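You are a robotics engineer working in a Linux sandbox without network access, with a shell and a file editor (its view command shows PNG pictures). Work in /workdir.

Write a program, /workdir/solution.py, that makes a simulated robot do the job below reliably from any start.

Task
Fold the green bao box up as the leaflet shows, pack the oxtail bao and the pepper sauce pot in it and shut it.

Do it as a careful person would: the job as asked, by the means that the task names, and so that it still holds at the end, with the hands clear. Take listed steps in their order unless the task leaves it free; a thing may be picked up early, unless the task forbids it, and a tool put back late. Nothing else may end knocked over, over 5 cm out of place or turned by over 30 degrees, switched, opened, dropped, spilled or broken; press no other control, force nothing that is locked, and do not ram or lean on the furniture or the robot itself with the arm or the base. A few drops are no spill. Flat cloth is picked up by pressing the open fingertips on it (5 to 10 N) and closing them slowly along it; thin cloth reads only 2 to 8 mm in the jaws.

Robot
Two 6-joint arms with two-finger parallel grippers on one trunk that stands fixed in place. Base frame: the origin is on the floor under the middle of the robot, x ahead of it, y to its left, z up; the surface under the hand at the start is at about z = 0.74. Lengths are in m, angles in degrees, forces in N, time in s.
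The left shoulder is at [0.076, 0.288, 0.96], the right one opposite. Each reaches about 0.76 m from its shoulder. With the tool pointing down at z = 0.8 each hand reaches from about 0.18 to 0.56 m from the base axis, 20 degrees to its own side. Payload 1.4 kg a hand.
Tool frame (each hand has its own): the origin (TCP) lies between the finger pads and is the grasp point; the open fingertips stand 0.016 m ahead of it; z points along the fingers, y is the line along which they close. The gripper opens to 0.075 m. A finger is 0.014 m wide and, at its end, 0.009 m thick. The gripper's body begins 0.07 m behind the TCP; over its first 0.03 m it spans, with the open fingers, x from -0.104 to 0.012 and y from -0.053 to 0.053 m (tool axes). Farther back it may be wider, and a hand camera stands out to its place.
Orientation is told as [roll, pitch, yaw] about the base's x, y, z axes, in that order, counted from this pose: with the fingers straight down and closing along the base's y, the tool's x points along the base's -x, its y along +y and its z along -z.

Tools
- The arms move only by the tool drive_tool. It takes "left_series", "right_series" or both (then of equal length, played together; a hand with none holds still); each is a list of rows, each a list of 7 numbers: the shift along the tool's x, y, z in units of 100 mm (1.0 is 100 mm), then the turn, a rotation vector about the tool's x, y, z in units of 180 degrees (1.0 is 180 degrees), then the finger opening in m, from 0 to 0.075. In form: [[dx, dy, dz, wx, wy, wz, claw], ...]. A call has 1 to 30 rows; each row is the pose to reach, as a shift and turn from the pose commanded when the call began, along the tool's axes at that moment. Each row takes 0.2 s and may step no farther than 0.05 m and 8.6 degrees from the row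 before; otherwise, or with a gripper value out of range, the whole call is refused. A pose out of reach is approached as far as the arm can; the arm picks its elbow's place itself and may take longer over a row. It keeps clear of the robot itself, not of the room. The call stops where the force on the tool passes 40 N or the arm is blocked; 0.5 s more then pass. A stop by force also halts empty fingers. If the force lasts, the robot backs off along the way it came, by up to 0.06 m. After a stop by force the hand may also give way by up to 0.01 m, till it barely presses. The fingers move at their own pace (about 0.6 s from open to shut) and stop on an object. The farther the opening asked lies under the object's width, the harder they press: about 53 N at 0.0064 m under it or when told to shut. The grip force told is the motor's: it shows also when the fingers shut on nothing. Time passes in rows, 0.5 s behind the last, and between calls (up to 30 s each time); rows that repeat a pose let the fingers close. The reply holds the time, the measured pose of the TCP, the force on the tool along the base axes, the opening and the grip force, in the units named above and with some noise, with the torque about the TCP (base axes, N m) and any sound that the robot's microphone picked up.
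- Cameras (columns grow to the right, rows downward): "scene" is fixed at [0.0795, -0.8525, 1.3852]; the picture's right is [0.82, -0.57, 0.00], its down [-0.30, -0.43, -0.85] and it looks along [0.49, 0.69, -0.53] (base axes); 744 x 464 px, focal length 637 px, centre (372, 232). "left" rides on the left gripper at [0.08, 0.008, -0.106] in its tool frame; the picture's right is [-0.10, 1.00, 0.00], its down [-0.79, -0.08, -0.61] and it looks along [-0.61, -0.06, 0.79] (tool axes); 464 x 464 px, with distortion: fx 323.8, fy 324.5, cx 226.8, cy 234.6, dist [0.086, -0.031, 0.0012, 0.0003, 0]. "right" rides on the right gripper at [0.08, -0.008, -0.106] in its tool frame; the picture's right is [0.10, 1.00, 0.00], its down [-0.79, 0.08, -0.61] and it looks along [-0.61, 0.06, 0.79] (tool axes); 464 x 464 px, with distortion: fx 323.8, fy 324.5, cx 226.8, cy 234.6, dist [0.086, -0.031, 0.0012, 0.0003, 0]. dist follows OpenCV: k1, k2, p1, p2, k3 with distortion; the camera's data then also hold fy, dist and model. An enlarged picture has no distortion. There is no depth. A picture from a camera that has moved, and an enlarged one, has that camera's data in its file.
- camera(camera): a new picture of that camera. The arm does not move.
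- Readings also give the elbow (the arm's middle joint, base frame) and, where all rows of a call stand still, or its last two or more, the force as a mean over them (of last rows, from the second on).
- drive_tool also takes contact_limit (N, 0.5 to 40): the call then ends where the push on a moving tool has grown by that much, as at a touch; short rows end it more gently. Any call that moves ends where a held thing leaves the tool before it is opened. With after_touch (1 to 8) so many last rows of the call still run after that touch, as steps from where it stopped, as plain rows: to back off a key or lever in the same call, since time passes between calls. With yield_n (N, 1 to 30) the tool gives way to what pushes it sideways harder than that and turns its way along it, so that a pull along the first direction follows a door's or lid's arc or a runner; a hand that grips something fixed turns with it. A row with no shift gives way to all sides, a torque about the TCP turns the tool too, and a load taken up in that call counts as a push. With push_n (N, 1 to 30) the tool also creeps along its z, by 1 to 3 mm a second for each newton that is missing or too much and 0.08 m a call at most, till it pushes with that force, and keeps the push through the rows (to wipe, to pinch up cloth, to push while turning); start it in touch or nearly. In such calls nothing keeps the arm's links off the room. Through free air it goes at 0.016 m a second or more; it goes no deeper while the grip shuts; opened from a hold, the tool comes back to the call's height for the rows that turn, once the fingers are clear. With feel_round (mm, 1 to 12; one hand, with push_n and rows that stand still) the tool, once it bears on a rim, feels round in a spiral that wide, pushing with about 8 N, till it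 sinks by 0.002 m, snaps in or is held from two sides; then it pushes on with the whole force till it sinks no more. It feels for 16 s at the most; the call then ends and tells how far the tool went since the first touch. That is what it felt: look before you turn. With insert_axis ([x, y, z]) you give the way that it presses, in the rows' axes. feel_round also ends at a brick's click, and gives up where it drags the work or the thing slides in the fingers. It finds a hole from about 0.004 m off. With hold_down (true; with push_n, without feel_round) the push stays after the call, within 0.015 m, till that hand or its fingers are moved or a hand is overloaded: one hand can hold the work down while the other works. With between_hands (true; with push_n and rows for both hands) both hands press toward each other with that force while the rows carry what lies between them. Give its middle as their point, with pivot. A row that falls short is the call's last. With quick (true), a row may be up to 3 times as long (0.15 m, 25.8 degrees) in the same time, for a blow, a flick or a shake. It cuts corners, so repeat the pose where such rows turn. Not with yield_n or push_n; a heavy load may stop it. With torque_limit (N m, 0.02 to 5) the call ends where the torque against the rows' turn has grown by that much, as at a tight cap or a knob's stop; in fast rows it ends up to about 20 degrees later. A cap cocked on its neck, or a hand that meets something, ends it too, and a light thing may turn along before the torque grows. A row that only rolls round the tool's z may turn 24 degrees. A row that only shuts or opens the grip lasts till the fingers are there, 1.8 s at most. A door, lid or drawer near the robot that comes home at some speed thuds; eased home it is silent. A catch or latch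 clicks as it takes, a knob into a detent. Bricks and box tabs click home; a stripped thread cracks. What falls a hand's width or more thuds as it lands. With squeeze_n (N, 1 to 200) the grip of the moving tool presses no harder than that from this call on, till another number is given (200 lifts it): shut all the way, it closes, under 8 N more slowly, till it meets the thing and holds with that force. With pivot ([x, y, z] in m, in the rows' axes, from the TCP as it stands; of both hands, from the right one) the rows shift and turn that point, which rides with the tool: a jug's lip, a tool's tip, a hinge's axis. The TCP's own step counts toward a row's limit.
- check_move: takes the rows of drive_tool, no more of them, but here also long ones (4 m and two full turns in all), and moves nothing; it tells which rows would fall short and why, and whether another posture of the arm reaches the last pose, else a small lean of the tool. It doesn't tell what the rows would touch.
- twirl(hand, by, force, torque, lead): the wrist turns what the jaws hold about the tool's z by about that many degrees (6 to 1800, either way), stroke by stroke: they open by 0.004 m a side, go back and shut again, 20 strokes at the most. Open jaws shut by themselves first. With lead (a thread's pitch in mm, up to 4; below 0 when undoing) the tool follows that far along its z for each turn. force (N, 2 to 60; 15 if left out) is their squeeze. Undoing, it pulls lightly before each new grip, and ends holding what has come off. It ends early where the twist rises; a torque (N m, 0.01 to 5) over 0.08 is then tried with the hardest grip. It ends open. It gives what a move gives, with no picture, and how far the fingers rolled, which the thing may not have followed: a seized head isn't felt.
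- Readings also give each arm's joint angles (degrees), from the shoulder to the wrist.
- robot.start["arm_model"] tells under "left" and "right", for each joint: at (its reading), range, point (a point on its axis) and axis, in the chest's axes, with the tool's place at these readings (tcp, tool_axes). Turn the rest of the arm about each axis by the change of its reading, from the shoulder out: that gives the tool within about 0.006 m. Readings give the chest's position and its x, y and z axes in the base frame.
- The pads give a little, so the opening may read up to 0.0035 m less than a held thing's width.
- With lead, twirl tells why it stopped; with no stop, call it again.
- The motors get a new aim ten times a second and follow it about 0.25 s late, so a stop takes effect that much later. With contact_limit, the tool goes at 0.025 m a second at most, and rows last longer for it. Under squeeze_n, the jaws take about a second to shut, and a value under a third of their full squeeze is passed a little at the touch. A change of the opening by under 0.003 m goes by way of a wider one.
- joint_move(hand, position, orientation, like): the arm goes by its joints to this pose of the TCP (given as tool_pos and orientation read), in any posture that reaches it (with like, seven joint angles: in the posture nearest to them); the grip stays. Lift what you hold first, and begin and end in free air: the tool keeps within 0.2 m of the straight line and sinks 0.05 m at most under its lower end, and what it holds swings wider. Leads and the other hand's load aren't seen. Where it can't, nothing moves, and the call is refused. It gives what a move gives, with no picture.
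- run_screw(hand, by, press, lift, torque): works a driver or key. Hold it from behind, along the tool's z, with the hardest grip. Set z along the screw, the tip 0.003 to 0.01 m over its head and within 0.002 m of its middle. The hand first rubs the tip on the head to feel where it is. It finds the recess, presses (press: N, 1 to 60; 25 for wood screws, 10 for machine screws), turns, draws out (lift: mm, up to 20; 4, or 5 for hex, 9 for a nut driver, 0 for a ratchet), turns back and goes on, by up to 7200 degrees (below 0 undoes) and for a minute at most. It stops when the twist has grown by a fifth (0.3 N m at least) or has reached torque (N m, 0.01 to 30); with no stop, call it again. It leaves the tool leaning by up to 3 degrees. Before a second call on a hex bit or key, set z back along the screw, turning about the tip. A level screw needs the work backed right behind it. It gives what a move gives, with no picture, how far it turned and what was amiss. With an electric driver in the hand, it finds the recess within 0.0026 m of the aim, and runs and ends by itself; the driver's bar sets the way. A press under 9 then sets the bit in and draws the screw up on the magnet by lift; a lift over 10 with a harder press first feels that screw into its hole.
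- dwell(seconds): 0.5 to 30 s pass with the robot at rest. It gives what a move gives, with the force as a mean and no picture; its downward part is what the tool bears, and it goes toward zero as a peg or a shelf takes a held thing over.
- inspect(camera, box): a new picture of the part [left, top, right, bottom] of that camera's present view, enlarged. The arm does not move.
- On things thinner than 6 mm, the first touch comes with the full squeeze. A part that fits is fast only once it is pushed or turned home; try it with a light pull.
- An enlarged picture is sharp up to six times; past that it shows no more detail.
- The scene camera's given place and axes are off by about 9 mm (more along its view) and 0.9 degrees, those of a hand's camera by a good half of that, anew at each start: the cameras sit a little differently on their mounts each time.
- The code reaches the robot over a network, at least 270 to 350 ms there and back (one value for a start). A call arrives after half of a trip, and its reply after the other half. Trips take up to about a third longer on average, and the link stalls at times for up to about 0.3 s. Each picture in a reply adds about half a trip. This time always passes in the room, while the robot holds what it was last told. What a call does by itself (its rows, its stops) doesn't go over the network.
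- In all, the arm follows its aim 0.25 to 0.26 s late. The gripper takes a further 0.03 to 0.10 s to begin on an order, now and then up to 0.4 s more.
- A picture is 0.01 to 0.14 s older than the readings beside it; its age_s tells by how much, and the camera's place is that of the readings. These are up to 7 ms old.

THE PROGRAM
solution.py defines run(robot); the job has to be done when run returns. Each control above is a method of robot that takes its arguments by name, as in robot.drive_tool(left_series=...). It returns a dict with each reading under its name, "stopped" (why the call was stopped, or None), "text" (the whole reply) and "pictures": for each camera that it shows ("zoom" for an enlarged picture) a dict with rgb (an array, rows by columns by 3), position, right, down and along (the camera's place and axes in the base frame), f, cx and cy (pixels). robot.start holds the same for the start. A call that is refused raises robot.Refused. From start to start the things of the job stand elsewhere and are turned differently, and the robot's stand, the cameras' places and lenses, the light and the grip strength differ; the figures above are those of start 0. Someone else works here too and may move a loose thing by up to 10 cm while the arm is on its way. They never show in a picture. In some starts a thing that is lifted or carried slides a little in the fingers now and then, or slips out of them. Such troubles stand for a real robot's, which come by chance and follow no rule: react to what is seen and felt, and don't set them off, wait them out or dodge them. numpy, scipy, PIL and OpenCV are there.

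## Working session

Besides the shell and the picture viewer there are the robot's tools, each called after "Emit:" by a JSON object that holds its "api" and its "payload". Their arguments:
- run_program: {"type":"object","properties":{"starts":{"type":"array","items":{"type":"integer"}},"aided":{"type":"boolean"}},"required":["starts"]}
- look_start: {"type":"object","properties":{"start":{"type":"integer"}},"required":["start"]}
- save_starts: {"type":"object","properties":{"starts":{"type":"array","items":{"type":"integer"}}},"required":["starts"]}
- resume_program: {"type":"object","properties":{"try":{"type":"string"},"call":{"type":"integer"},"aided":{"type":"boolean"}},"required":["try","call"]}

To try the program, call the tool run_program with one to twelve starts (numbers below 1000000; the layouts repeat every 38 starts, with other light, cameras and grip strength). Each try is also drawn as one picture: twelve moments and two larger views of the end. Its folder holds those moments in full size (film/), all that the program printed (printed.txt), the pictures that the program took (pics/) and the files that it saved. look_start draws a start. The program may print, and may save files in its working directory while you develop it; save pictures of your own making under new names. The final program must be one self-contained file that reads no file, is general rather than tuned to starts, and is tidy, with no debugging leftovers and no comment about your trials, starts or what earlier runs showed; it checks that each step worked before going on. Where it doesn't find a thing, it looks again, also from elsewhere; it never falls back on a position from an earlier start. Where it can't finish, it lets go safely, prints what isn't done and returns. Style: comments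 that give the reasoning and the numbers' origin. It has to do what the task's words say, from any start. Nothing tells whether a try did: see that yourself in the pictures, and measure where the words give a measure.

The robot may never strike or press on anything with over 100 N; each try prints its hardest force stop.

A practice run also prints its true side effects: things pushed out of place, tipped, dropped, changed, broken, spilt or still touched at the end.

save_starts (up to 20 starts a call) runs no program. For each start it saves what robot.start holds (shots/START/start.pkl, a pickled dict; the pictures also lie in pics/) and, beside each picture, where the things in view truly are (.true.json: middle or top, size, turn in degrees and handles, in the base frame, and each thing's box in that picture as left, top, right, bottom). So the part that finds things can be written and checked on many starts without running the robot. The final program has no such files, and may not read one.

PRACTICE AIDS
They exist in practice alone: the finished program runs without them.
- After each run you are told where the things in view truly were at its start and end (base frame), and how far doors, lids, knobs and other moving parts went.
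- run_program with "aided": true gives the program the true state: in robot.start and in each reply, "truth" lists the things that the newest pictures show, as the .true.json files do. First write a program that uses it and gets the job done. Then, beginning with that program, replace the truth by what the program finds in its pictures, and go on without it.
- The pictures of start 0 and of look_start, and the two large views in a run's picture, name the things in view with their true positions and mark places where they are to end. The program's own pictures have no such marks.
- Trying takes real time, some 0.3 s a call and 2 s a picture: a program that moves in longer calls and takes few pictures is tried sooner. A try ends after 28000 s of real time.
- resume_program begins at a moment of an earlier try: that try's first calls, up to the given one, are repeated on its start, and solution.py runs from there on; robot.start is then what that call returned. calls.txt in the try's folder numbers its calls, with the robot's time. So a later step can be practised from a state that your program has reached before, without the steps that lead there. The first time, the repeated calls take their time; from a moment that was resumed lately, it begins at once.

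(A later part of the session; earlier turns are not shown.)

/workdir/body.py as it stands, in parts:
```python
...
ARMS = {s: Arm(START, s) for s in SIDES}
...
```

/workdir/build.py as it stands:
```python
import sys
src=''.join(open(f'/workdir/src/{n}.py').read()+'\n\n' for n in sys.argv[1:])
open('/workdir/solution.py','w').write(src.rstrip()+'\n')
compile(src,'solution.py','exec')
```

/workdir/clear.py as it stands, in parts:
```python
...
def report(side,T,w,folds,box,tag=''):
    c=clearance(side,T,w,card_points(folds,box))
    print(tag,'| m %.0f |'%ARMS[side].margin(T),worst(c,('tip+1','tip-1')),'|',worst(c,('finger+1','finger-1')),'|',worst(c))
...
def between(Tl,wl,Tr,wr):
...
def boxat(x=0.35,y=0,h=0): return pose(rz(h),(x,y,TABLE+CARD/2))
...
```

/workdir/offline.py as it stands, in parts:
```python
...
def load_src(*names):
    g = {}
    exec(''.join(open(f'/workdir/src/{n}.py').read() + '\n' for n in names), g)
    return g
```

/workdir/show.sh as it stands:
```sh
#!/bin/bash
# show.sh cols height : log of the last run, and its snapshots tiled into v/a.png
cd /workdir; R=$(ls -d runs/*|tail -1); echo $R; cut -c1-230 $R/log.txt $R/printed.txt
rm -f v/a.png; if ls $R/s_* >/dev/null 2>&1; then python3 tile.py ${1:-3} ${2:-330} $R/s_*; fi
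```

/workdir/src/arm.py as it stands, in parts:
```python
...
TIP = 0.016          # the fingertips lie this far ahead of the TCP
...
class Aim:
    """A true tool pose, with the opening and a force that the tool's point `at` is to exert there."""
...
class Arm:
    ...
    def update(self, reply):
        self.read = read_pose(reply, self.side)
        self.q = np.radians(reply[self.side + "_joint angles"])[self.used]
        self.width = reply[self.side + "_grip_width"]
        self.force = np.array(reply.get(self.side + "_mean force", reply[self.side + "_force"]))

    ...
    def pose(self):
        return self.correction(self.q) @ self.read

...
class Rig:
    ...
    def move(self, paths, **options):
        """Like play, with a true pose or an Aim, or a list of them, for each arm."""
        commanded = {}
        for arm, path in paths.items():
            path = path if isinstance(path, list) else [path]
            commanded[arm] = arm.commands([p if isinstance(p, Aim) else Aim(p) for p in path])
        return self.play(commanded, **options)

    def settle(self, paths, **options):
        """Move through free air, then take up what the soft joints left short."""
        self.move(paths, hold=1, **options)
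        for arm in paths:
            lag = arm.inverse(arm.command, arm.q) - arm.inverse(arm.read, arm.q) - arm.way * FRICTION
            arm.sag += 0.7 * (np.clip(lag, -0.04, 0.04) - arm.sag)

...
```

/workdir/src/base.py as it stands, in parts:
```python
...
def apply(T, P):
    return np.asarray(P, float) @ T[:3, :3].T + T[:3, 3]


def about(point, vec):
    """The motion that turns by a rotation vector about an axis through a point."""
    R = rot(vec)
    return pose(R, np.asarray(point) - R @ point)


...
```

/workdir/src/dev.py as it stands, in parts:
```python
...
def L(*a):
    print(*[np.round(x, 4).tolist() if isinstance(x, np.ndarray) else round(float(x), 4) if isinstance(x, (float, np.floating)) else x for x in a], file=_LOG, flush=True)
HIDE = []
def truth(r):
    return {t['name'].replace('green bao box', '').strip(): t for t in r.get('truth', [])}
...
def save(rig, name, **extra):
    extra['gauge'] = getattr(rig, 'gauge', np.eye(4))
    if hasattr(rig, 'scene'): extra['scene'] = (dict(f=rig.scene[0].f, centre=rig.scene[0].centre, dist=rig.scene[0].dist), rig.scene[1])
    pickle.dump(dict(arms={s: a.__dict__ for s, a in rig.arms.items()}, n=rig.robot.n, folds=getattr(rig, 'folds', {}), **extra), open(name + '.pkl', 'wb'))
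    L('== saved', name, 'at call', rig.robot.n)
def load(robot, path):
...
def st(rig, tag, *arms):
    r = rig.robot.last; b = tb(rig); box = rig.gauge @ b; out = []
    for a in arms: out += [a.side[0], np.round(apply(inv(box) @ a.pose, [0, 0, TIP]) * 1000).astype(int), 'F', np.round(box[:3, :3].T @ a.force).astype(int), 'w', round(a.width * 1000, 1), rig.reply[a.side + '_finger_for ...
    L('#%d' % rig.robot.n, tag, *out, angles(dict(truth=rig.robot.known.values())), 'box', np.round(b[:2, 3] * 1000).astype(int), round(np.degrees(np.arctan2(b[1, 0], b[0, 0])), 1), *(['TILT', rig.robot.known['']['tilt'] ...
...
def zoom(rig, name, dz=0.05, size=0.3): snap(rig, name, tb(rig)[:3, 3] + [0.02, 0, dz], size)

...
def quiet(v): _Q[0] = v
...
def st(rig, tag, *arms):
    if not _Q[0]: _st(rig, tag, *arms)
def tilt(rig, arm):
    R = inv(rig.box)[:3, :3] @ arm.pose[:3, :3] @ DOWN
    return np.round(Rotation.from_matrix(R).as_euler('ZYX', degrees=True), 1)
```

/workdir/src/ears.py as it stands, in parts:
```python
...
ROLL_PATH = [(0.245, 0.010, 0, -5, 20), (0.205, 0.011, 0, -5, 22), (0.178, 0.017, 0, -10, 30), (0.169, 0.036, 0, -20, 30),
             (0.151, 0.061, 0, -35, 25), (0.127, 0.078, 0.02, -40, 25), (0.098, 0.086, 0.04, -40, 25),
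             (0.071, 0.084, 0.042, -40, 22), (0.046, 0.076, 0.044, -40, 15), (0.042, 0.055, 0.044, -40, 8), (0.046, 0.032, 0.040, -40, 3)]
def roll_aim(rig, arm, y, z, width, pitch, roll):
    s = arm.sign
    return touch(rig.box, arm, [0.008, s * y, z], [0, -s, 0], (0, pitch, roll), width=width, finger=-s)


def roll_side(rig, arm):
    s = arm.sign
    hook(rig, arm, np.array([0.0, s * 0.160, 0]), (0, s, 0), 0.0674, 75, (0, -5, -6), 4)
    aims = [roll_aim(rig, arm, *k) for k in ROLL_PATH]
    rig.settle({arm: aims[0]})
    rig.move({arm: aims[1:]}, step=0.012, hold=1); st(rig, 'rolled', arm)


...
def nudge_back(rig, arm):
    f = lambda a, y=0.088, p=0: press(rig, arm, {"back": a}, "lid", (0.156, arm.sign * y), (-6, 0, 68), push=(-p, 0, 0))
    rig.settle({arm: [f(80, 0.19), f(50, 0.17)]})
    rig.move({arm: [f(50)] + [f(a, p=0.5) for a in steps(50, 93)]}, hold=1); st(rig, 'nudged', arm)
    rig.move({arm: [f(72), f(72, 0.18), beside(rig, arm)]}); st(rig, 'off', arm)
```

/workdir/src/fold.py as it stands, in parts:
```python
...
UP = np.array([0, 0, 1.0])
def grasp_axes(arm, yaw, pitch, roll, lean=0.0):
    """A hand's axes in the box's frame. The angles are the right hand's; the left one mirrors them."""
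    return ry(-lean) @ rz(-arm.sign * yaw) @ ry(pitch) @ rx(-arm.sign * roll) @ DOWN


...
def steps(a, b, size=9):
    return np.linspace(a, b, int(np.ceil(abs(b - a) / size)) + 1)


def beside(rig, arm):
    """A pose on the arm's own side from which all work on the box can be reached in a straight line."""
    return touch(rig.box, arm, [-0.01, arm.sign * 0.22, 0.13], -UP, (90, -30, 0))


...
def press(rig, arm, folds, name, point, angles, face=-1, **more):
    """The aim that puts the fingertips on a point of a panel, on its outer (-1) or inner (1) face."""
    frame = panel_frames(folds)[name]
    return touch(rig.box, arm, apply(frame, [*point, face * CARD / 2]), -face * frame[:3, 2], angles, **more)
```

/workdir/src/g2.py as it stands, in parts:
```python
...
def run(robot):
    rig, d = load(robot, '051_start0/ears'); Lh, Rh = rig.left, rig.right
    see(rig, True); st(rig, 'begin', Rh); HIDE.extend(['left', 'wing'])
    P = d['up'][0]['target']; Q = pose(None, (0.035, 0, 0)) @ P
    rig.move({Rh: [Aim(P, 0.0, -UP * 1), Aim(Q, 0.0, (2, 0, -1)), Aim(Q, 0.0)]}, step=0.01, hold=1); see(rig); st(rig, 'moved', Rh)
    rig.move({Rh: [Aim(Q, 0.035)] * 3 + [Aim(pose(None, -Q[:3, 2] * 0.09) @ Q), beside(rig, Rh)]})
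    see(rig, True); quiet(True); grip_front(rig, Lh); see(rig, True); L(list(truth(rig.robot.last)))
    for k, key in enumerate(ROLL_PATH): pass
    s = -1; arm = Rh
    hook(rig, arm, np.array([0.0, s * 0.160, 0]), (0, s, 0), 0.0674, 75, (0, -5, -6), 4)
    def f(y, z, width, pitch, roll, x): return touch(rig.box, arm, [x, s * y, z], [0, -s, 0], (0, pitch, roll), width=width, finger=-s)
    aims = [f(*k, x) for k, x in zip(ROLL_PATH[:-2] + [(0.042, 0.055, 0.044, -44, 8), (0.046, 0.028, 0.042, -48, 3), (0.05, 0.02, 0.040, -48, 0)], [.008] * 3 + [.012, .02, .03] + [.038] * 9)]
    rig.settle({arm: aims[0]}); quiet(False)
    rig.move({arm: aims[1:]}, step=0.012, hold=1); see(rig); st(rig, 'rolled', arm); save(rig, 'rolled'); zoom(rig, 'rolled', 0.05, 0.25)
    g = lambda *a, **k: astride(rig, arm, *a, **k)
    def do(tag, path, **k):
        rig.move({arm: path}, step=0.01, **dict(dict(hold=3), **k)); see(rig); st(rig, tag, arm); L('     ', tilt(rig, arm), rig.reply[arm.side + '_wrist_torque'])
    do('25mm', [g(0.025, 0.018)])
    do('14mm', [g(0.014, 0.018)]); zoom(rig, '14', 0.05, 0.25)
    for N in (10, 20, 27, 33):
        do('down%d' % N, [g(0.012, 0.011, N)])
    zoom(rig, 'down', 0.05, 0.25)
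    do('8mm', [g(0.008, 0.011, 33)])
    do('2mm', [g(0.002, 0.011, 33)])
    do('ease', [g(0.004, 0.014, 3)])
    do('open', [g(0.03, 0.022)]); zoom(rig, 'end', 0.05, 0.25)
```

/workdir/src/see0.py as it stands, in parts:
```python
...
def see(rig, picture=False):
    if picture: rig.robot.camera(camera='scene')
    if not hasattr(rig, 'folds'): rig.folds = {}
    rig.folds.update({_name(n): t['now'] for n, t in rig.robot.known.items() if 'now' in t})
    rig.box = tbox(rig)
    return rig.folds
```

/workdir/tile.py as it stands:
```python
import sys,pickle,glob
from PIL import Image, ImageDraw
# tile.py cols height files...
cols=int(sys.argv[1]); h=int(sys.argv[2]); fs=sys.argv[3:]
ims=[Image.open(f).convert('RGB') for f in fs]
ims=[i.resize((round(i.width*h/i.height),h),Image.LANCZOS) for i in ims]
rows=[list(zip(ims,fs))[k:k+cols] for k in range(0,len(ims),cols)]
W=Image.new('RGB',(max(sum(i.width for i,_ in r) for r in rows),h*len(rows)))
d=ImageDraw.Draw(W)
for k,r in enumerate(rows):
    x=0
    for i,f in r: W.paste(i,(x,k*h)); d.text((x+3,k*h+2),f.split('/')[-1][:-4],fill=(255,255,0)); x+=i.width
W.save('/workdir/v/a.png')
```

Emit:
{"api": "resume_program", "payload": {"try": "051_start0", "call": 236, "aided": true}}

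```text
start 0: the program ran to its end; ended at 587 s after 22 calls; force stops 0; side effects: bao box front is still touched; bao box right inner is still touched; picture: runs/056_start0/film.png
truly, at the start (base frame, m): green bao box middle [0.37, -0.074, 0.741], turned -84.0 degrees; oxtail bao middle [0.436, 0.278, 0.761], turned 51.0 degrees; green bao box inside top [0.374, -0.074, 0.742], turned -84.0 degrees; pepper sauce pot middle [0.504, -0.331, 0.756], turned -177.0 degrees; green bao box left wall top middle [0.354, 0.085, 0.741], turned to 0.0 degrees (shut 90.0, open 0.0); green bao box left outer wall middle [0.358, 0.049, 0.741], turned to -0.0 degrees (shut 90.0, open 0.0); green bao box left inner wall middle [0.351, 0.12, 0.741], turned to 0.0 degrees (shut 90.0, open 0.0); green bao box left front ear middle [0.272, 0.029, 0.741], turned to -0.0 degrees (shut 90.0, open 0.0); green bao box left back ear middle [0.446, 0.047, 0.741], turned to 0.0 degrees (shut 90.0, open 0.0); green bao box right wall top middle [0.387, -0.234, 0.741], turned to 0.0 degrees (shut 90.0, open 0.0); green bao box right inner wall middle [0.39, -0.269, 0.741], turned to 0.0 degrees (shut 90.0, open 0.0); green bao box right outer wall middle [0.383, -0.198, 0.741], turned to -0.0 degrees (shut 90.0, open 0.0); green bao box right front ear middle [0.294, -0.196, 0.741], turned to -0.0 degrees (shut 90.0, open 0.0); green bao box front wall middle [0.282, -0.083, 0.741], turned to 0.0 degrees (shut 90.0, open 0.0); green bao box right back ear middle [0.469, -0.178, 0.741], turned to 0.0 degrees (shut 90.0, open 0.0); green bao box back wall middle [0.46, -0.065, 0.741], turned to -0.0 degrees (shut 90.0, open 0.0)
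truly, at the end (base frame, m): green bao box middle [0.422, -0.006, 0.742], turned -88.0 degrees; oxtail bao middle [0.418, 0.5, 0.761], turned 50.0 degrees; green bao box inside top [0.426, -0.006, 0.743], turned -88.0 degrees; pepper sauce pot middle [0.362, -0.425, 0.756], turned -177.0 degrees; green bao box left front ear middle [0.383, 0.082, 0.777], turned to 89.3 degrees (shut 90.0, open 0.0); green bao box right back ear middle [0.473, -0.097, 0.781], turned to 81.4 degrees (shut 90.0, open 0.0); green bao box right lid wing middle [0.536, -0.11, 0.851], turned to 0.1 degrees (shut 90.0, open 0.0); green bao box front wall middle [0.361, -0.008, 0.775], turned to 80.3 degrees (shut 90.0, open 0.0); green bao box right inner wall middle [0.425, -0.083, 0.817], turned to 75.5 degrees (shut 90.0, open 0.0); green bao box right wall top middle [0.426, -0.115, 0.809], turned to 21.3 degrees (shut 90.0, open 0.0); green bao box right outer wall middle [0.425, -0.106, 0.774], turned to 73.6 degrees (shut 90.0, open 0.0); green bao box back wall middle [0.493, -0.004, 0.771], turned to 63.8 degrees (shut 90.0, open 0.0); green bao box lid middle [0.533, -0.003, 0.85], turned to 0.2 degrees (shut 90.0, open 0.0); green bao box left outer wall middle [0.419, 0.118, 0.742], turned to 0.6 degrees (shut 90.0, open 0.0); green bao box right front ear middle [0.388, -0.096, 0.778], turned to 88.0 degrees (shut 90.0, open 0.0); green bao box left back ear middle [0.468, 0.087, 0.781], turned to 82.3 degrees (shut 90.0, open 0.0)
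truly, parts that move: green bao box left wall top turns from 90 (shut) to 0 (open) degrees: 0 at the start, 0 to 0 on the way, 0 at the end; green bao box left outer wall turns from 90 (shut) to 0 (open) degrees: -0 at the start, -0 to 0.6 on the way, 0.6 at the end; green bao box left inner wall turns from 90 (shut) to 0 (open) degrees: 0 at the start, 0 to 0.1 on the way, 0.1 at the end; green bao box left front ear turns from 90 (shut) to 0 (open) degrees: -0 at the start, -0 to 89.4 on the way, 89.3 at the end; green bao box left back ear turns from 90 (shut) to 0 (open) degrees: 0 at the start, 0 to 82.3 on the way, 82.3 at the end; green bao box right wall top turns from 90 (shut) to 0 (open) degrees: 0 at the start, 0 to 24.8 on the way, 21.3 at the end; green bao box right inner wall turns from 90 (shut) to 0 (open) degrees: 0 at the start, 0 to 75.5 on the way, 75.5 at the end; green bao box right outer wall turns from 90 (shut) to 0 (open) degrees: -0 at the start, -0 to 84.5 on the way, 73.6 at the end
```

```bash
cd /workdir; ./show.sh 2 450
```

```text
runs/056_start0
resume left off by [0.0004, 0.3455]
resume right off by [0.0014, 0.4178]
#237 begin r [-63, -58, 38] F [0, -1, 18] w 1.3 53.1 bw=85 fw=84 lfe=89 llw=3 rbe=72 rfe=88 box [378, -9] 0.0
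#238 moved r [-62, -55, 43] F [1, 0, 0] w 1.3 52.9 bw=83 fw=82 rbe=72 rfe=88 box [414, -6] 1.7 TILT 1
['', 'oxtail bao', 'inside', 'pepper sauce pot', 'left front ear', 'front wall', 'left outer wall', 'left back ear', 'back wall', 'right lid wing', 'right inner wall', 'right front ear', 'left inner wall', 'left lid wing', 'right 
#253 rolled r [77, -64, 69] F [1, 0, 7] w 39.9 0.1 bw=69 fw=81 rbe=87 rfe=88 riw=67 row=84 rwt=20 box [419, -6] 1.6
== saved rolled at call 253
#255 25mm r [78, -68, 67] F [1, -2, 8] w 25.1 0.4 bw=68 fw=81 rbe=88 rfe=88 riw=69 row=82 rwt=22 box [419, -6] 1.6
      [-9.0, -57.9, 8.2] [-0.2, -0.03, 0.01]
#256 14mm r [79, -72, 66] F [2, 0, 7] w 14.4 0.1 bw=66 fw=81 rbe=92 rfe=88 riw=73 row=76 rwt=22 box [419, -6] 1.6
      [-8.9, -58.2, 8.4] [-0.13, -0.05, -0.01]
   #258 drive_tool stopped in row 9 (right hand): the arm was blocked; the commanded pose is now the measured one {'stops so far': 1, 'stopped in row 9 (right hand)': 'the arm was blocked; the commanded pose is now the measured on
FAILURE a move was stopped: stopped in row 9 (right hand): the arm was blocked; the commanded pose is now the measured one
```

View /workdir/v/a.png

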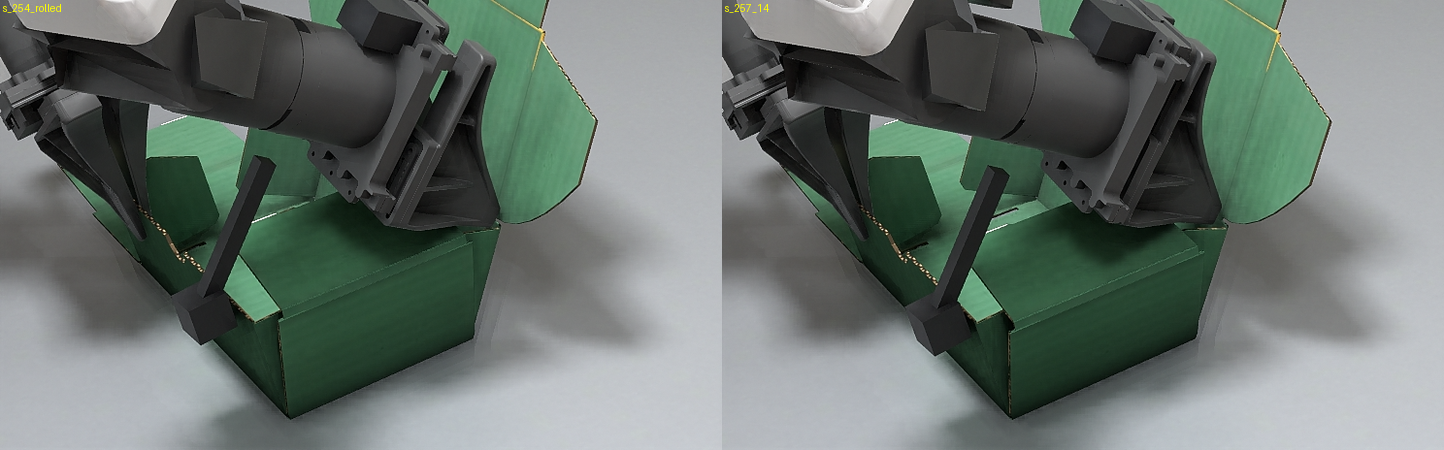

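```bash
cd /workdir; python3 - <<'E'
s=open('src/g2.py').read()
s=s.replace("zip(ROLL_PATH[:-2] + [(0.042, 0.055, 0.044, -44, 8), (0.046, 0.028, 0.042, -48, 3), (0.05, 0.02, 0.040, -48, 0)], [.008] * 3 + [.012, .02, .03] + [.038] * 9)","zip(ROLL_PATH + [(0.05, 0.022, 0.040, -44, 0), (0.05, 0.02, 0.040, -48, 0)], [.008] * 11 + [.02, .035])")
s=s.replace("    for k, key in enumerate(ROLL_PATH): pass\n","    nudge_back(rig, Rh); see(rig, True)\n")
open('src/g2.py','w').write(s)
E
python3 build.py base model vision0 arm calib dev see0 fold move walls ears g2
```

```text
(no output)
```

Emit:
{"api": "resume_program", "payload": {"try": "051_start0", "call": 236, "aided": true}}

```text
start 0: the program ran to its end; ended at 609 s after 31 calls; force stops 0; side effects: bao box front is still touched; bao box right side is still touched; bao box right roll is still touched; bao box right inner is still touched; picture: runs/057_start0/film.png
truly, at the start (base frame, m): green bao box middle [0.37, -0.074, 0.741], turned -84.0 degrees; oxtail bao middle [0.436, 0.278, 0.761], turned 51.0 degrees; green bao box inside top [0.374, -0.074, 0.742], turned -84.0 degrees; pepper sauce pot middle [0.504, -0.331, 0.756], turned -177.0 degrees; green bao box left wall top middle [0.354, 0.085, 0.741], turned to 0.0 degrees (shut 90.0, open 0.0); green bao box left outer wall middle [0.358, 0.049, 0.741], turned to -0.0 degrees (shut 90.0, open 0.0); green bao box left inner wall middle [0.351, 0.12, 0.741], turned to 0.0 degrees (shut 90.0, open 0.0); green bao box left front ear middle [0.272, 0.029, 0.741], turned to -0.0 degrees (shut 90.0, open 0.0); green bao box left back ear middle [0.446, 0.047, 0.741], turned to 0.0 degrees (shut 90.0, open 0.0); green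 bao box right wall top middle [0.387, -0.234, 0.741], turned to 0.0 degrees (shut 90.0, open 0.0); green bao box right inner wall middle [0.39, -0.269, 0.741], turned to 0.0 degrees (shut 90.0, open 0.0); green bao box right outer wall middle [0.383, -0.198, 0.741], turned to -0.0 degrees (shut 90.0, open 0.0); green bao box right front ear middle [0.294, -0.196, 0.741], turned to -0.0 degrees (shut 90.0, open 0.0); green bao box front wall middle [0.282, -0.083, 0.741], turned to 0.0 degrees (shut 90.0, open 0.0); green bao box right back ear middle [0.469, -0.178, 0.741], turned to 0.0 degrees (shut 90.0, open 0.0); green bao box back wall middle [0.46, -0.065, 0.741], turned to -0.0 degrees (shut 90.0, open 0.0)
truly, at the end (base frame, m): green bao box middle [0.455, 0.022, 0.743], turned -80.0 degrees; oxtail bao middle [0.418, 0.5, 0.761], turned 50.0 degrees; green bao box inside top [0.459, 0.023, 0.744], turned -80.0 degrees; pepper sauce pot middle [0.362, -0.425, 0.756], turned -177.0 degrees; green bao box right back ear middle [0.507, -0.058, 0.779], turned to 89.7 degrees (shut 90.0, open 0.0); green bao box right outer wall middle [0.47, -0.067, 0.776], turned to 89.8 degrees (shut 90.0, open 0.0); green bao box right inner wall middle [0.468, -0.059, 0.78], turned to 118.7 degrees (shut 90.0, open 0.0); green bao box left front ear middle [0.402, 0.103, 0.777], turned to 89.2 degrees (shut 90.0, open 0.0); green bao box right wall top middle [0.469, -0.066, 0.811], turned to 52.0 degrees (shut 90.0, open 0.0); green bao box right front ear middle [0.434, -0.072, 0.777], turned to 89.5 degrees (shut 90.0, open 0.0); green bao box front wall middle [0.394, 0.011, 0.774], turned to 80.6 degrees (shut 90.0, open 0.0); green bao box back wall middle [0.515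, 0.033, 0.777], turned to 79.2 degrees (shut 90.0, open 0.0); green bao box left outer wall middle [0.433, 0.145, 0.743], turned to 0.2 degrees (shut 90.0, open 0.0); green bao box left back ear middle [0.475, 0.119, 0.779], turned to 82.2 degrees (shut 90.0, open 0.0); green bao box right lid wing middle [0.548, -0.071, 0.865], turned to 1.3 degrees (shut 90.0, open 0.0); green bao box left wall top middle [0.426, 0.18, 0.743], turned to -0.1 degrees (shut 90.0, open 0.0)
truly, parts that move: green bao box left wall top turns from 90 (shut) to 0 (open) degrees: 0 at the start, -0.1 to 0 on the way, -0.1 at the end; green bao box left outer wall turns from 90 (shut) to 0 (open) degrees: -0 at the start, -0 to 0.2 on the way, 0.2 at the end; green bao box left inner wall turns from 90 (shut) to 0 (open) degrees: 0 at the start, 0 to 0.1 on the way, 0.1 at the end; green bao box left front ear turns from 90 (shut) to 0 (open) degrees: -0 at the start, -0 to 89.4 on the way, 89.2 at the end; green bao box left back ear turns from 90 (shut) to 0 (open) degrees: 0 at the start, 0 to 82.3 on the way, 82.2 at the end; green bao box right wall top turns from 90 (shut) to 0 (open) degrees: 0 at the start, 0 to 52 on the way, 52 at the end; green bao box right inner wall turns from 90 (shut) to 0 (open) degrees: 0 at the start, 0 to 127.6 on the way, 118.7 at the end; green bao box right outer wall turns from 90 (shut) to 0 (open) degrees: -0 at the start, -0.4 to 90.4 on the way, 89.8 at the end
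```

```bash
cd /workdir; ./show.sh 2 450
```

```text
runs/057_start0
resume left off by [0.0004, 0.3455]
resume right off by [0.0014, 0.4178]
#237 begin r [-63, -58, 38] F [0, -1, 18] w 1.3 53.1 bw=85 fw=84 lfe=89 llw=3 rbe=72 rfe=88 box [378, -9] 0.0
#238 moved r [-62, -54, 43] F [1, 0, -1] w 1.3 52.9 bw=83 fw=82 rbe=72 rfe=88 box [413, -7] 1.4 TILT 1
['', 'oxtail bao', 'inside', 'pepper sauce pot', 'left front ear', 'front wall', 'left outer wall', 'left back ear', 'back wall', 'right lid wing', 'right inner wall', 'right front ear', 'left inner wall', 'left lid wing', 'right 
#258 rolled r [23, -73, 34] F [-6, -1, 9] w 41.2 6.6 bw=73 fw=80 rbe=90 rfe=90 riw=114 row=90 rwt=24 box [425, -3] 3.9
== saved rolled at call 258
#260 25mm r [25, -79, 32] F [-10, -3, 11] w 26.8 16.2 bw=74 fw=80 rbe=90 rfe=90 riw=120 row=90 rwt=33 box [436, 4] 5.4
      [-0.8, -48.7, 0.6] [0.3, 0.08, 0.25]
   #261 drive_tool stopped in row 5 (right hand): the held thing left the tool; the commanded pose is now the measured one {'stopped in row 5 (right hand)': 'the held thing left the tool; the commanded pose is now the measured one
#262 14mm r [25, -85, 30] F [-8, -2, 10] w 15.8 13.4 bw=75 fw=80 rbe=90 rfe=90 riw=121 row=90 rwt=45 box [446, 13] 8.0
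      [-1.9, -48.3, 1.5] [0.16, 0.23, 0.29]
#264 down10 r [32, -84, 14] F [-6, -3, 14] w 16.6 34.4 bw=76 fw=80 rbe=90 rfe=90 riw=123 row=90 rwt=45 box [450, 18] 9.2
      [-1.2, -48.1, 1.6] [0.84, -0.04, 0.29]
#265 down20 r [30, -86, 11] F [-12, -4, 25] w 16.3 32.8 bw=77 fw=80 rbe=90 rfe=90 riw=121 row=90 rwt=48 box [451, 20] 10.0
      [-1.0, -47.5, 0.9] [0.58, 0.08, 0.51]
#266 down27 r [28, -88, 4] F [-13, -5, 31] w 15.3 27.7 bw=78 fw=80 rbe=90 rfe=90 riw=120 row=90 rwt=50 box [451, 20] 10.0
      [0.4, -46.4, -0.6] [0.71, 0.25, 0.55]
   #267 drive_tool stopped in row 7 (right hand): the arm was blocked; the commanded pose is now the measured one {'stops so far': 1, 'stopped in row 7 (right hand)': 'the arm was blocked; the commanded pose is now the measured on
FAILURE a move was stopped: stopped in row 7 (right hand): the arm was blocked; the commanded pose is now the measured one
```

View /workdir/v/a.png

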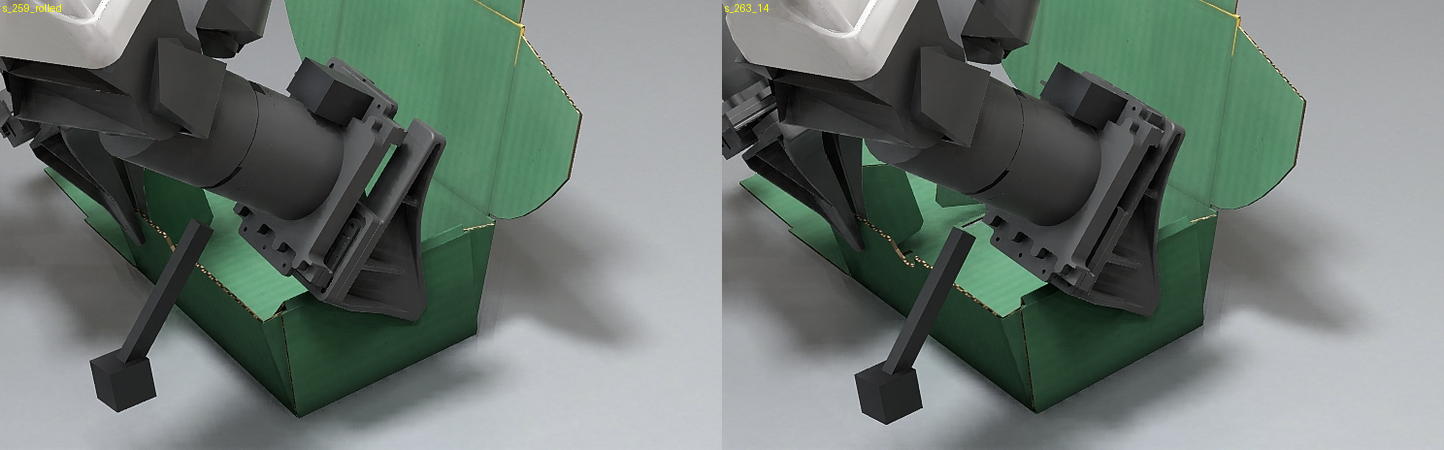

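```bash
cd /workdir
cat > plan6.py <<'E'
from clear import *
globals().update(load_src('base','model','vision0','arm','calib','fold','ears'))
class R: pass
rig=R(); rig.box=boxat(0.40,0,0)
Lh,Rh=ARMS['left'],ARMS['right']
folds={'front':90,'back':90,'left front ear':90,'left back ear':90,'right front ear':90,'right back ear':90}
for p in (-35,-40):
    Rm=grasp_axes(Lh,0,p,0); T=rig.box@pose(Rm,np.array([0.013,0.0886,0.018])-Rm[:,2]*TIP)
    report('left',T,0.04,folds,rig.box,'hold %d'%p)
    print([between(T,0.002,roll_aim(rig,Rh,*k).target,k[2]) for k in ROLL_PATH[3:]])
E
python3 plan6.py
```

```text
hold -35 | m 52 | tip-1-floor 11 | finger+1-floor 18 | body-left wing 2
['link-body 174', 'j6-body 141', 'j6-body 122', 'j6-body 104', 'j6-body 81', 'j6-body 57', 'j6-j6 41', 'j6-j6 25']
hold -40 | m 48 | tip+1-left outer 11 | finger-1-front 14 | body-left front ear 2
['body-body 177', 'j6-body 144', 'j6-body 124', 'j6-body 106', 'j6-body 85', 'j6-body 63', 'j6-j6 44', 'j6-j6 25']
```

```bash
cd /workdir; cat > src/sides.py <<'E'
def astride(rig, arm, w, z=0.032, down=0, y=0.092, pitch=-40, x=0.008, at=(0.0, 0, -0.078)):
    R = grasp_axes(arm, 0, pitch, 0)
    return Aim(rig.box @ pose(R, np.array([x, arm.sign * (y - max(w, 0.007) / 2), z]) - R[:, 2] * TIP), w, -UP * down, at)


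def grip_ears(rig, arm, force=15):
    R = grasp_axes(arm, 0, -40, 0)
    f = lambda x, z, w, N=0: Aim(rig.box @ pose(R, np.array([x, arm.sign * 0.0886, z]) - R[:, 2] * TIP), w, -UP * N, (-0.008, 0, -0.015))
    rig.settle({arm: [f(-0.03, 0.12, 0.06), f(-0.005, 0.08, 0.06)]}, squeeze_n=200)
    rig.move({arm: f(0.012, 0.028, 0.06)}, step=0.015, hold=1); st(rig, 'astride', arm)
    rig.move({arm: f(0.012, 0.028, 0.02)}, hold=1); st(rig, '20', arm)
    rig.move({arm: f(0.012, 0.028, 0.0)}, hold=3); st(rig, 'shut', arm)
    rig.move({arm: f(0.012, 0.020, 0.0, force)}, step=0.012, hold=1); st(rig, 'gripped', arm)
    return [f(0.012, 0.022, 0.0)] + [f(0.012, 0.022, 0.04)] * 3 + [f(-0.01, 0.09, 0.04)]
E
cat > src/g2.py <<'E'
@guarded
def run(robot):
    rig, d = load(robot, '051_start0/ears'); Lh, Rh = rig.left, rig.right
    see(rig, True); st(rig, 'begin', Rh); HIDE.extend(['wing'])
    P = d['up'][0]['target']; Q = pose(None, (0.03, 0, 0)) @ P
    rig.move({Rh: [Aim(P, 0.0, -UP * 1), Aim(Q, 0.0, (2, 0, -1)), Aim(Q, 0.0)]}, step=0.01, hold=1); see(rig); st(rig, 'moved', Rh)
    rig.move({Rh: [Aim(Q, 0.035)] * 3 + [Aim(pose(None, -Q[:3, 2] * 0.09) @ Q), beside(rig, Rh)]})
    see(rig, True); grip_ears(rig, Lh); see(rig, True); L(list(truth(rig.robot.last)))
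    arm = Rh; quiet(True); roll_side(rig, arm); quiet(False); see(rig); st(rig, 'rolled', arm); save(rig, 'rolled'); zoom(rig, 'rolled', 0.05, 0.25)
    g = lambda *a, **k: astride(rig, arm, *a, **k)
    def do(tag, path, **k):
        rig.move({arm: path}, step=0.01, **dict(dict(hold=3), **k)); see(rig); st(rig, tag, arm); L('     ', tilt(rig, arm), rig.reply[arm.side + '_wrist_torque'])
    do('25mm', [g(0.025, 0.025)])
    do('14mm', [g(0.014, 0.025)])
    do('8mm', [g(0.008, 0.025)])
    do('3mm', [g(0.003, 0.025)])
    do('open', [g(0.016, 0.025)])
    do('low', [g(0.016, 0.018, pitch=-48, x=0.035)])
    for N in (8, 16, 24):
        do('down%d' % N, [g(0.012, 0.011, N, pitch=-48, x=0.035)])
    zoom(rig, 'down', 0.05, 0.25)
    do('8mm', [g(0.008, 0.011, 24, pitch=-48, x=0.035)])
    do('2mm', [g(0.002, 0.011, 24, pitch=-48, x=0.035)])
    do('ease', [g(0.004, 0.014, 3, pitch=-48, x=0.035)])
    do('open', [g(0.03, 0.022, pitch=-48, x=0.035)])
E
python3 build.py base model vision0 arm calib dev see0 fold move walls ears sides g2
```

```text
(no output)
```

Emit:
{"api": "resume_program", "payload": {"try": "051_start0", "call": 236, "aided": true}}

```text
start 0: the program ran to its end; ended at 611 s after 33 calls; force stops 0; side effects: bao box left front ear is still touched; bao box left back ear is still touched; bao box right side is still touched; bao box right inner is still touched; picture: runs/058_start0/film.png
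truly, at the start (base frame, m): green bao box middle [0.37, -0.074, 0.741], turned -84.0 degrees; oxtail bao middle [0.436, 0.278, 0.761], turned 51.0 degrees; green bao box inside top [0.374, -0.074, 0.742], turned -84.0 degrees; pepper sauce pot middle [0.504, -0.331, 0.756], turned -177.0 degrees; green bao box left wall top middle [0.354, 0.085, 0.741], turned to 0.0 degrees (shut 90.0, open 0.0); green bao box left outer wall middle [0.358, 0.049, 0.741], turned to -0.0 degrees (shut 90.0, open 0.0); green bao box left inner wall middle [0.351, 0.12, 0.741], turned to 0.0 degrees (shut 90.0, open 0.0); green bao box left front ear middle [0.272, 0.029, 0.741], turned to -0.0 degrees (shut 90.0, open 0.0); green bao box left back ear middle [0.446, 0.047, 0.741], turned to 0.0 degrees (shut 90.0, open 0.0); green bao box right wall top middle [0.387, -0.234, 0.741], turned to 0.0 degrees (shut 90.0, open 0.0); green bao box right inner wall middle [0.39, -0.269, 0.741], turned to 0.0 degrees (shut 90.0, open 0.0); green bao box right outer wall middle [0.383, -0.198, 0.741], turned to -0.0 degrees (shut 90.0, open 0.0); green bao box right front ear middle [0.294, -0.196, 0.741], turned to -0.0 degrees (shut 90.0, open 0.0); green bao box front wall middle [0.282, -0.083, 0.741], turned to 0.0 degrees (shut 90.0, open 0.0); green bao box right back ear middle [0.469, -0.178, 0.741], turned to 0.0 degrees (shut 90.0, open 0.0); green bao box back wall middle [0.46, -0.065, 0.741], turned to -0.0 degrees (shut 90.0, open 0.0)
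truly, at the end (base frame, m): green bao box middle [0.411, -0.008, 0.741], turned -89.0 degrees; oxtail bao middle [0.418, 0.5, 0.761], turned 50.0 degrees; green bao box inside top [0.415, -0.008, 0.742], turned -89.0 degrees; pepper sauce pot middle [0.362, -0.425, 0.756], turned -177.0 degrees; green bao box right back ear middle [0.448, -0.096, 0.776], turned to 89.5 degrees (shut 90.0, open 0.0); green bao box right outer wall middle [0.412, -0.099, 0.775], turned to 89.7 degrees (shut 90.0, open 0.0); green bao box left back ear middle [0.445, 0.081, 0.776], turned to 90.7 degrees (shut 90.0, open 0.0); green bao box left front ear middle [0.373, 0.08, 0.776], turned to 90.5 degrees (shut 90.0, open 0.0); green bao box right wall top middle [0.412, -0.097, 0.81], turned to 51.9 degrees (shut 90.0, open 0.0); green bao box left outer wall middle [0.408, 0.117, 0.741], turned to 0.1 degrees (shut 90.0, open 0.0); green bao box right front ear middle [0.377, -0.097, 0.776], turned to 89.5 degrees (shut 90.0, open 0.0); green bao box left wall top middle [0.408, 0.153, 0.741], turned to -0.1 degrees (shut 90.0, open 0.0); green bao box back wall middle [0.471, -0.006, 0.774], turned to 82.1 degrees (shut 90.0, open 0.0); green bao box front wall middle [0.35, -0.009, 0.774], turned to 82.4 degrees (shut 90.0, open 0.0); green bao box right lid wing middle [0.485, -0.114, 0.863], turned to 0.2 degrees (shut 90.0, open 0.0); green bao box left lid wing middle [0.48, 0.101, 0.863], turned to 3.1 degrees (shut 90.0, open 0.0)
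truly, parts that move: green bao box left wall top turns from 90 (shut) to 0 (open) degrees: 0 at the start, -0.1 to 0 on the way, -0.1 at the end; green bao box left outer wall turns from 90 (shut) to 0 (open) degrees: -0 at the start, -0 to 0.1 on the way, 0.1 at the end; green bao box left inner wall turns from 90 (shut) to 0 (open) degrees: 0 at the start, 0 to 0.1 on the way, 0.1 at the end; green bao box left front ear turns from 90 (shut) to 0 (open) degrees: -0 at the start, -0 to 90.5 on the way, 90.5 at the end; green bao box left back ear turns from 90 (shut) to 0 (open) degrees: 0 at the start, 0 to 90.7 on the way, 90.7 at the end; green bao box right wall top turns from 90 (shut) to 0 (open) degrees: 0 at the start, 0 to 68.2 on the way, 51.9 at the end; green bao box right inner wall turns from 90 (shut) to 0 (open) degrees: 0 at the start, 0 to 132.6 on the way, 105.2 at the end; green bao box right outer wall turns from 90 (shut) to 0 (open) degrees: -0 at the start, -0 to 90.4 on the way, 89.7 at the end
```

```bash
cd /workdir; ./show.sh 2 450
```

```text
runs/058_start0
resume left off by [0.0004, 0.3455]
resume right off by [0.0014, 0.4178]
#237 begin r [-63, -58, 38] F [0, -1, 18] w 1.3 53.1 bw=85 fw=84 lfe=89 llw=3 rbe=72 rfe=88 box [378, -9] 0.0
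#238 moved r [-62, -55, 43] F [0, 0, -1] w 1.3 52.9 bw=82 fw=82 lfe=89 rbe=72 rfe=88 box [409, -7] 1.1 TILT 1
#242 astride l [12, 88, 27] F [-3, 3, 1] w 59.3 0.1 bw=82 fw=82 lbe=82 lfe=89 rbe=72 rfe=88 box [409, -7] 1.1
#243 20 l [11, 89, 27] F [0, -1, -1] w 20.5 0.1 bw=82 fw=82 lbe=82 lfe=89 rbe=72 rfe=88 box [409, -7] 1.1
#244 shut l [11, 90, 27] F [-1, 1, 0] w 1.1 52.7 bw=82 fw=82 lbe=90 lfe=90 rbe=72 rfe=88 box [409, -8] 0.9
#245 gripped l [9, 90, 24] F [-4, 1, 23] w 1.1 53.0 bw=82 fw=82 lbe=90 lfe=90 rbe=72 rfe=88 box [409, -8] 1.1
['', 'oxtail bao', 'inside', 'pepper sauce pot', 'left back ear', 'left front ear', 'left outer wall', 'back wall', 'front wall', 'left lid wing', 'left inner wall', 'lid', 'right lid wing', 'right inner wall', 'right wall top', '
#254 rolled r [16, -72, 37] F [0, -1, 1] w 40.3 0.1 bw=82 fw=82 lbe=90 lfe=90 rbe=89 rfe=89 riw=118 row=89 rwt=20 box [409, -8] 1.0
== saved rolled at call 254
#256 25mm r [15, -78, 32] F [0, -1, 2] w 25.3 1.6 bw=82 fw=82 lbe=90 lfe=90 rbe=90 rfe=90 riw=133 row=90 rwt=22 box [409, -8] 1.0
      [-1.0, -41.7, 0.5] [0.01, 0.07, 0.07]
#257 14mm r [14, -84, 29] F [1, 1, 1] w 14.4 0.6 bw=82 fw=82 lbe=90 lfe=90 rbe=90 rfe=90 riw=127 row=90 rwt=42 box [409, -8] 1.0
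      [-0.6, -41.6, 0.6] [-0.06, -0.02, -0.01]
#258 8mm r [12, -87, 27] F [1, 1, 0] w 8.7 0.0 bw=82 fw=82 lbe=90 lfe=90 rbe=90 rfe=90 riw=125 row=90 rwt=52 box [409, -8] 1.0
      [-0.1, -40.8, 0.4] [-0.05, 0.03, -0.01]
#259 3mm r [12, -88, 27] F [1, 0, 0] w 5.6 18.7 bw=82 fw=82 lbe=90 lfe=90 rbe=90 rfe=90 riw=126 row=90 rwt=54 box [409, -8] 1.0
      [-0.3, -40.8, 0.3] [-0.12, -0.05, -0.06]
#260 open r [10, -83, 27] F [-1, -2, 1] w 16.0 1.1 bw=82 fw=82 lbe=90 lfe=90 rbe=90 rfe=90 riw=123 row=90 rwt=45 box [409, -8] 1.0
      [-0.6, -40.7, 0.4] [0.06, 0.01, -0.02]
#261 low r [32, -84, 16] F [0, 0, 1] w 15.7 0.1 bw=82 fw=82 lbe=91 lfe=90 rbe=90 rfe=90 riw=126 row=90 rwt=44 box [410, -8] 1.2
      [-0.1, -47.6, 0.2] [0.01, 0.05, 0.01]
#262 down8 r [32, -88, 12] F [-4, -1, 11] w 12.2 0.1 bw=82 fw=82 lbe=91 lfe=90 rbe=90 rfe=90 riw=118 row=90 rwt=57 box [410, -8] 1.2
      [0.9, -47.8, -1.0] [-0.05, 0.46, -0.01]
#263 down16 r [31, -88, 9] F [-3, -1, 19] w 12.2 0.0 bw=82 fw=82 lbe=91 lfe=90 rbe=91 rfe=90 riw=112 row=90 rwt=63 box [410, -8] 1.2
      [1.2, -47.4, -1.2] [-0.04, 0.9, 0.03]
#264 down24 r [30, -89, 7] F [-4, 0, 26] w 12.2 0.5 bw=82 fw=82 lbe=91 lfe=90 rbe=91 rfe=90 riw=109 row=90 rwt=66 box [410, -8] 1.0
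      [1.6, -47.1, -1.5] [-0.06, 1.27, 0.02]
#266 8mm r [30, -91, 7] F [-3, 0, 25] w 9.0 6.3 bw=82 fw=82 lbe=91 lfe=90 rbe=90 rfe=90 riw=112 row=90 rwt=67 box [410, -8] 1.0
      [1.1, -47.2, -1.7] [-0.08, 1.39, -0.15]
#267 2mm r [30, -91, 7] F [-3, -2, 25] w 5.7 32.1 bw=82 fw=82 lbe=91 lfe=90 rbe=90 rfe=90 riw=112 row=90 rwt=68 box [410, -8] 1.1
      [0.5, -47.3, -0.9] [0.41, 1.32, 0.4]
#268 ease r [32, -89, 11] F [-2, -2, 3] w 5.7 21.9 bw=82 fw=82 lbe=91 lfe=90 rbe=90 rfe=90 riw=112 row=90 rwt=68 box [411, -8] 1.0
      [0.1, -47.6, 0.1] [0.23, 0.21, 0.15]
#269 open r [34, -76, 21] F [0, -1, 0] w 30.2 0.4 bw=82 fw=82 lbe=91 lfe=90 rbe=90 rfe=90 riw=105 row=90 rwt=52 box [411, -8] 1.0
      [-0.2, -47.4, 0.3] [0.08, -0.02, 0.04]
```

View /workdir/v/a.png

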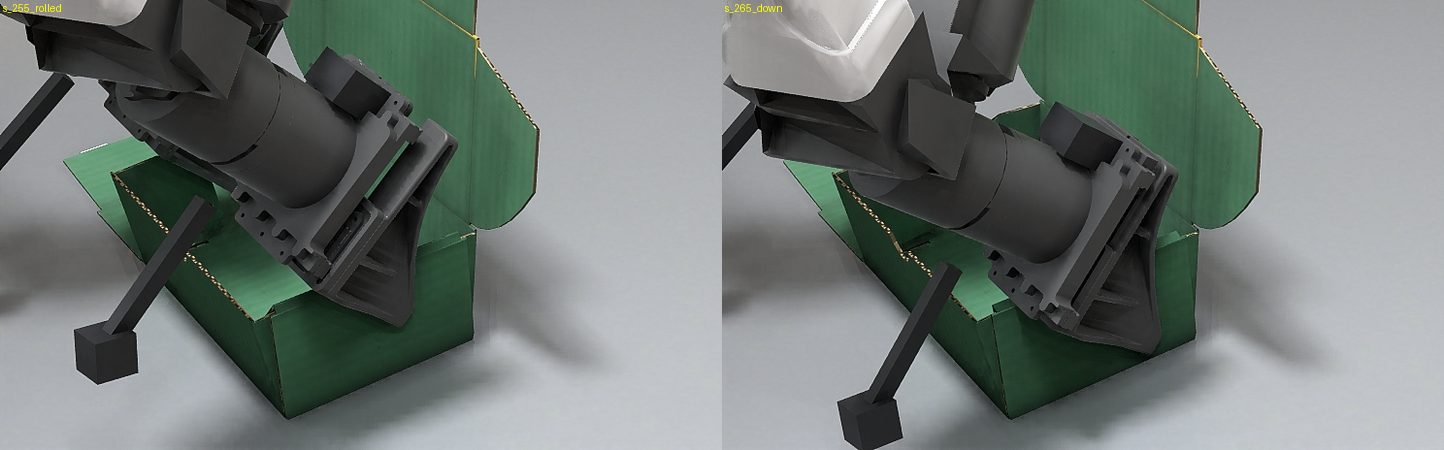

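```bash
cd /workdir
cat > src/sides.py <<'E'
def astride(rig, arm, w, z=0.032, down=0, y=0.092, pitch=-40, x=0.008, at=(0.0, 0, -0.078)):
    R = grasp_axes(arm, 0, pitch, 0)
    return Aim(rig.box @ pose(R, np.array([x, arm.sign * (y - max(w, 0.007) / 2), z]) - R[:, 2] * TIP), w, -UP * down, at)


def grip_ears(rig, arm, other, force=15):
    R = grasp_axes(arm, 0, -40, 0)
    f = lambda x, z, w, N=0: Aim(rig.box @ pose(R, np.array([x, arm.sign * 0.0886, z]) - R[:, 2] * TIP), w, -UP * N, (-0.008, 0, -0.015))
    n = lambda a, y=0.088, p=0: press(rig, other, {"back": a}, "lid", (0.156, other.sign * y), (-6, 0, 68), push=(-p, 0, 0))
    rig.settle({arm: [f(-0.03, 0.12, 0.06), f(-0.005, 0.08, 0.06)], other: [n(80, 0.19), n(50, 0.17)]}, squeeze_n=200)
    rig.move({arm: f(0.012, 0.028, 0.06)}, step=0.015, hold=1); st(rig, 'astride', arm)
    rig.move({arm: f(0.012, 0.028, 0.012)}, hold=1); st(rig, '12', arm)
    rig.move({other: [n(50)] + [n(a, p=0.5) for a in steps(50, 92)]}, hold=1); st(rig, 'nudged', other)
    rig.move({arm: f(0.012, 0.028, 0.0)}, hold=3); st(rig, 'shut', arm)
    rig.move({other: [n(72), n(72, 0.18), beside(rig, other)]}); st(rig, 'off', other)
    rig.move({arm: f(0.017, 0.022, 0.0, force)}, step=0.012, hold=1); st(rig, 'gripped', arm)
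    return [f(0.012, 0.022, 0.0)] + [f(0.012, 0.022, 0.04)] * 3 + [f(-0.01, 0.09, 0.04)]
E
python3 - <<'E'
s=open('/workdir/src/g2.py').read()
s=s.replace("grip_ears(rig, Lh);","grip_ears(rig, Lh, Rh);")
s=s.replace("    rig.move({Rh: [Aim(Q, 0.035)] * 3","    Q2 = about(apply(rig.box, [-0.056, 0, 0]), np.radians([0, 9, 0])) @ Q\n    rig.move({Rh: Aim(Q2, 0.0, -UP * 8, (0, 0, 0))}, hold=2); see(rig); st(rig, 'erect', Rh); rig.move({Rh: Aim(Q2, 0.0)}); Q = Q2\n    rig.move({Rh: [Aim(Q, 0.035)] * 3")
s=s.replace("    do('3mm', [g(0.003, 0.025)])\n    do('open', [g(0.016, 0.025)])\n","    do('3mm', [g(0.003, 0.025)])\n    do('open', [g(0.016, 0.025)])\n")
open('/workdir/src/g2.py','w').write(s)
E
python3 build.py base model vision0 arm calib dev see0 fold move walls ears sides g2
```

```text
(no output)
```

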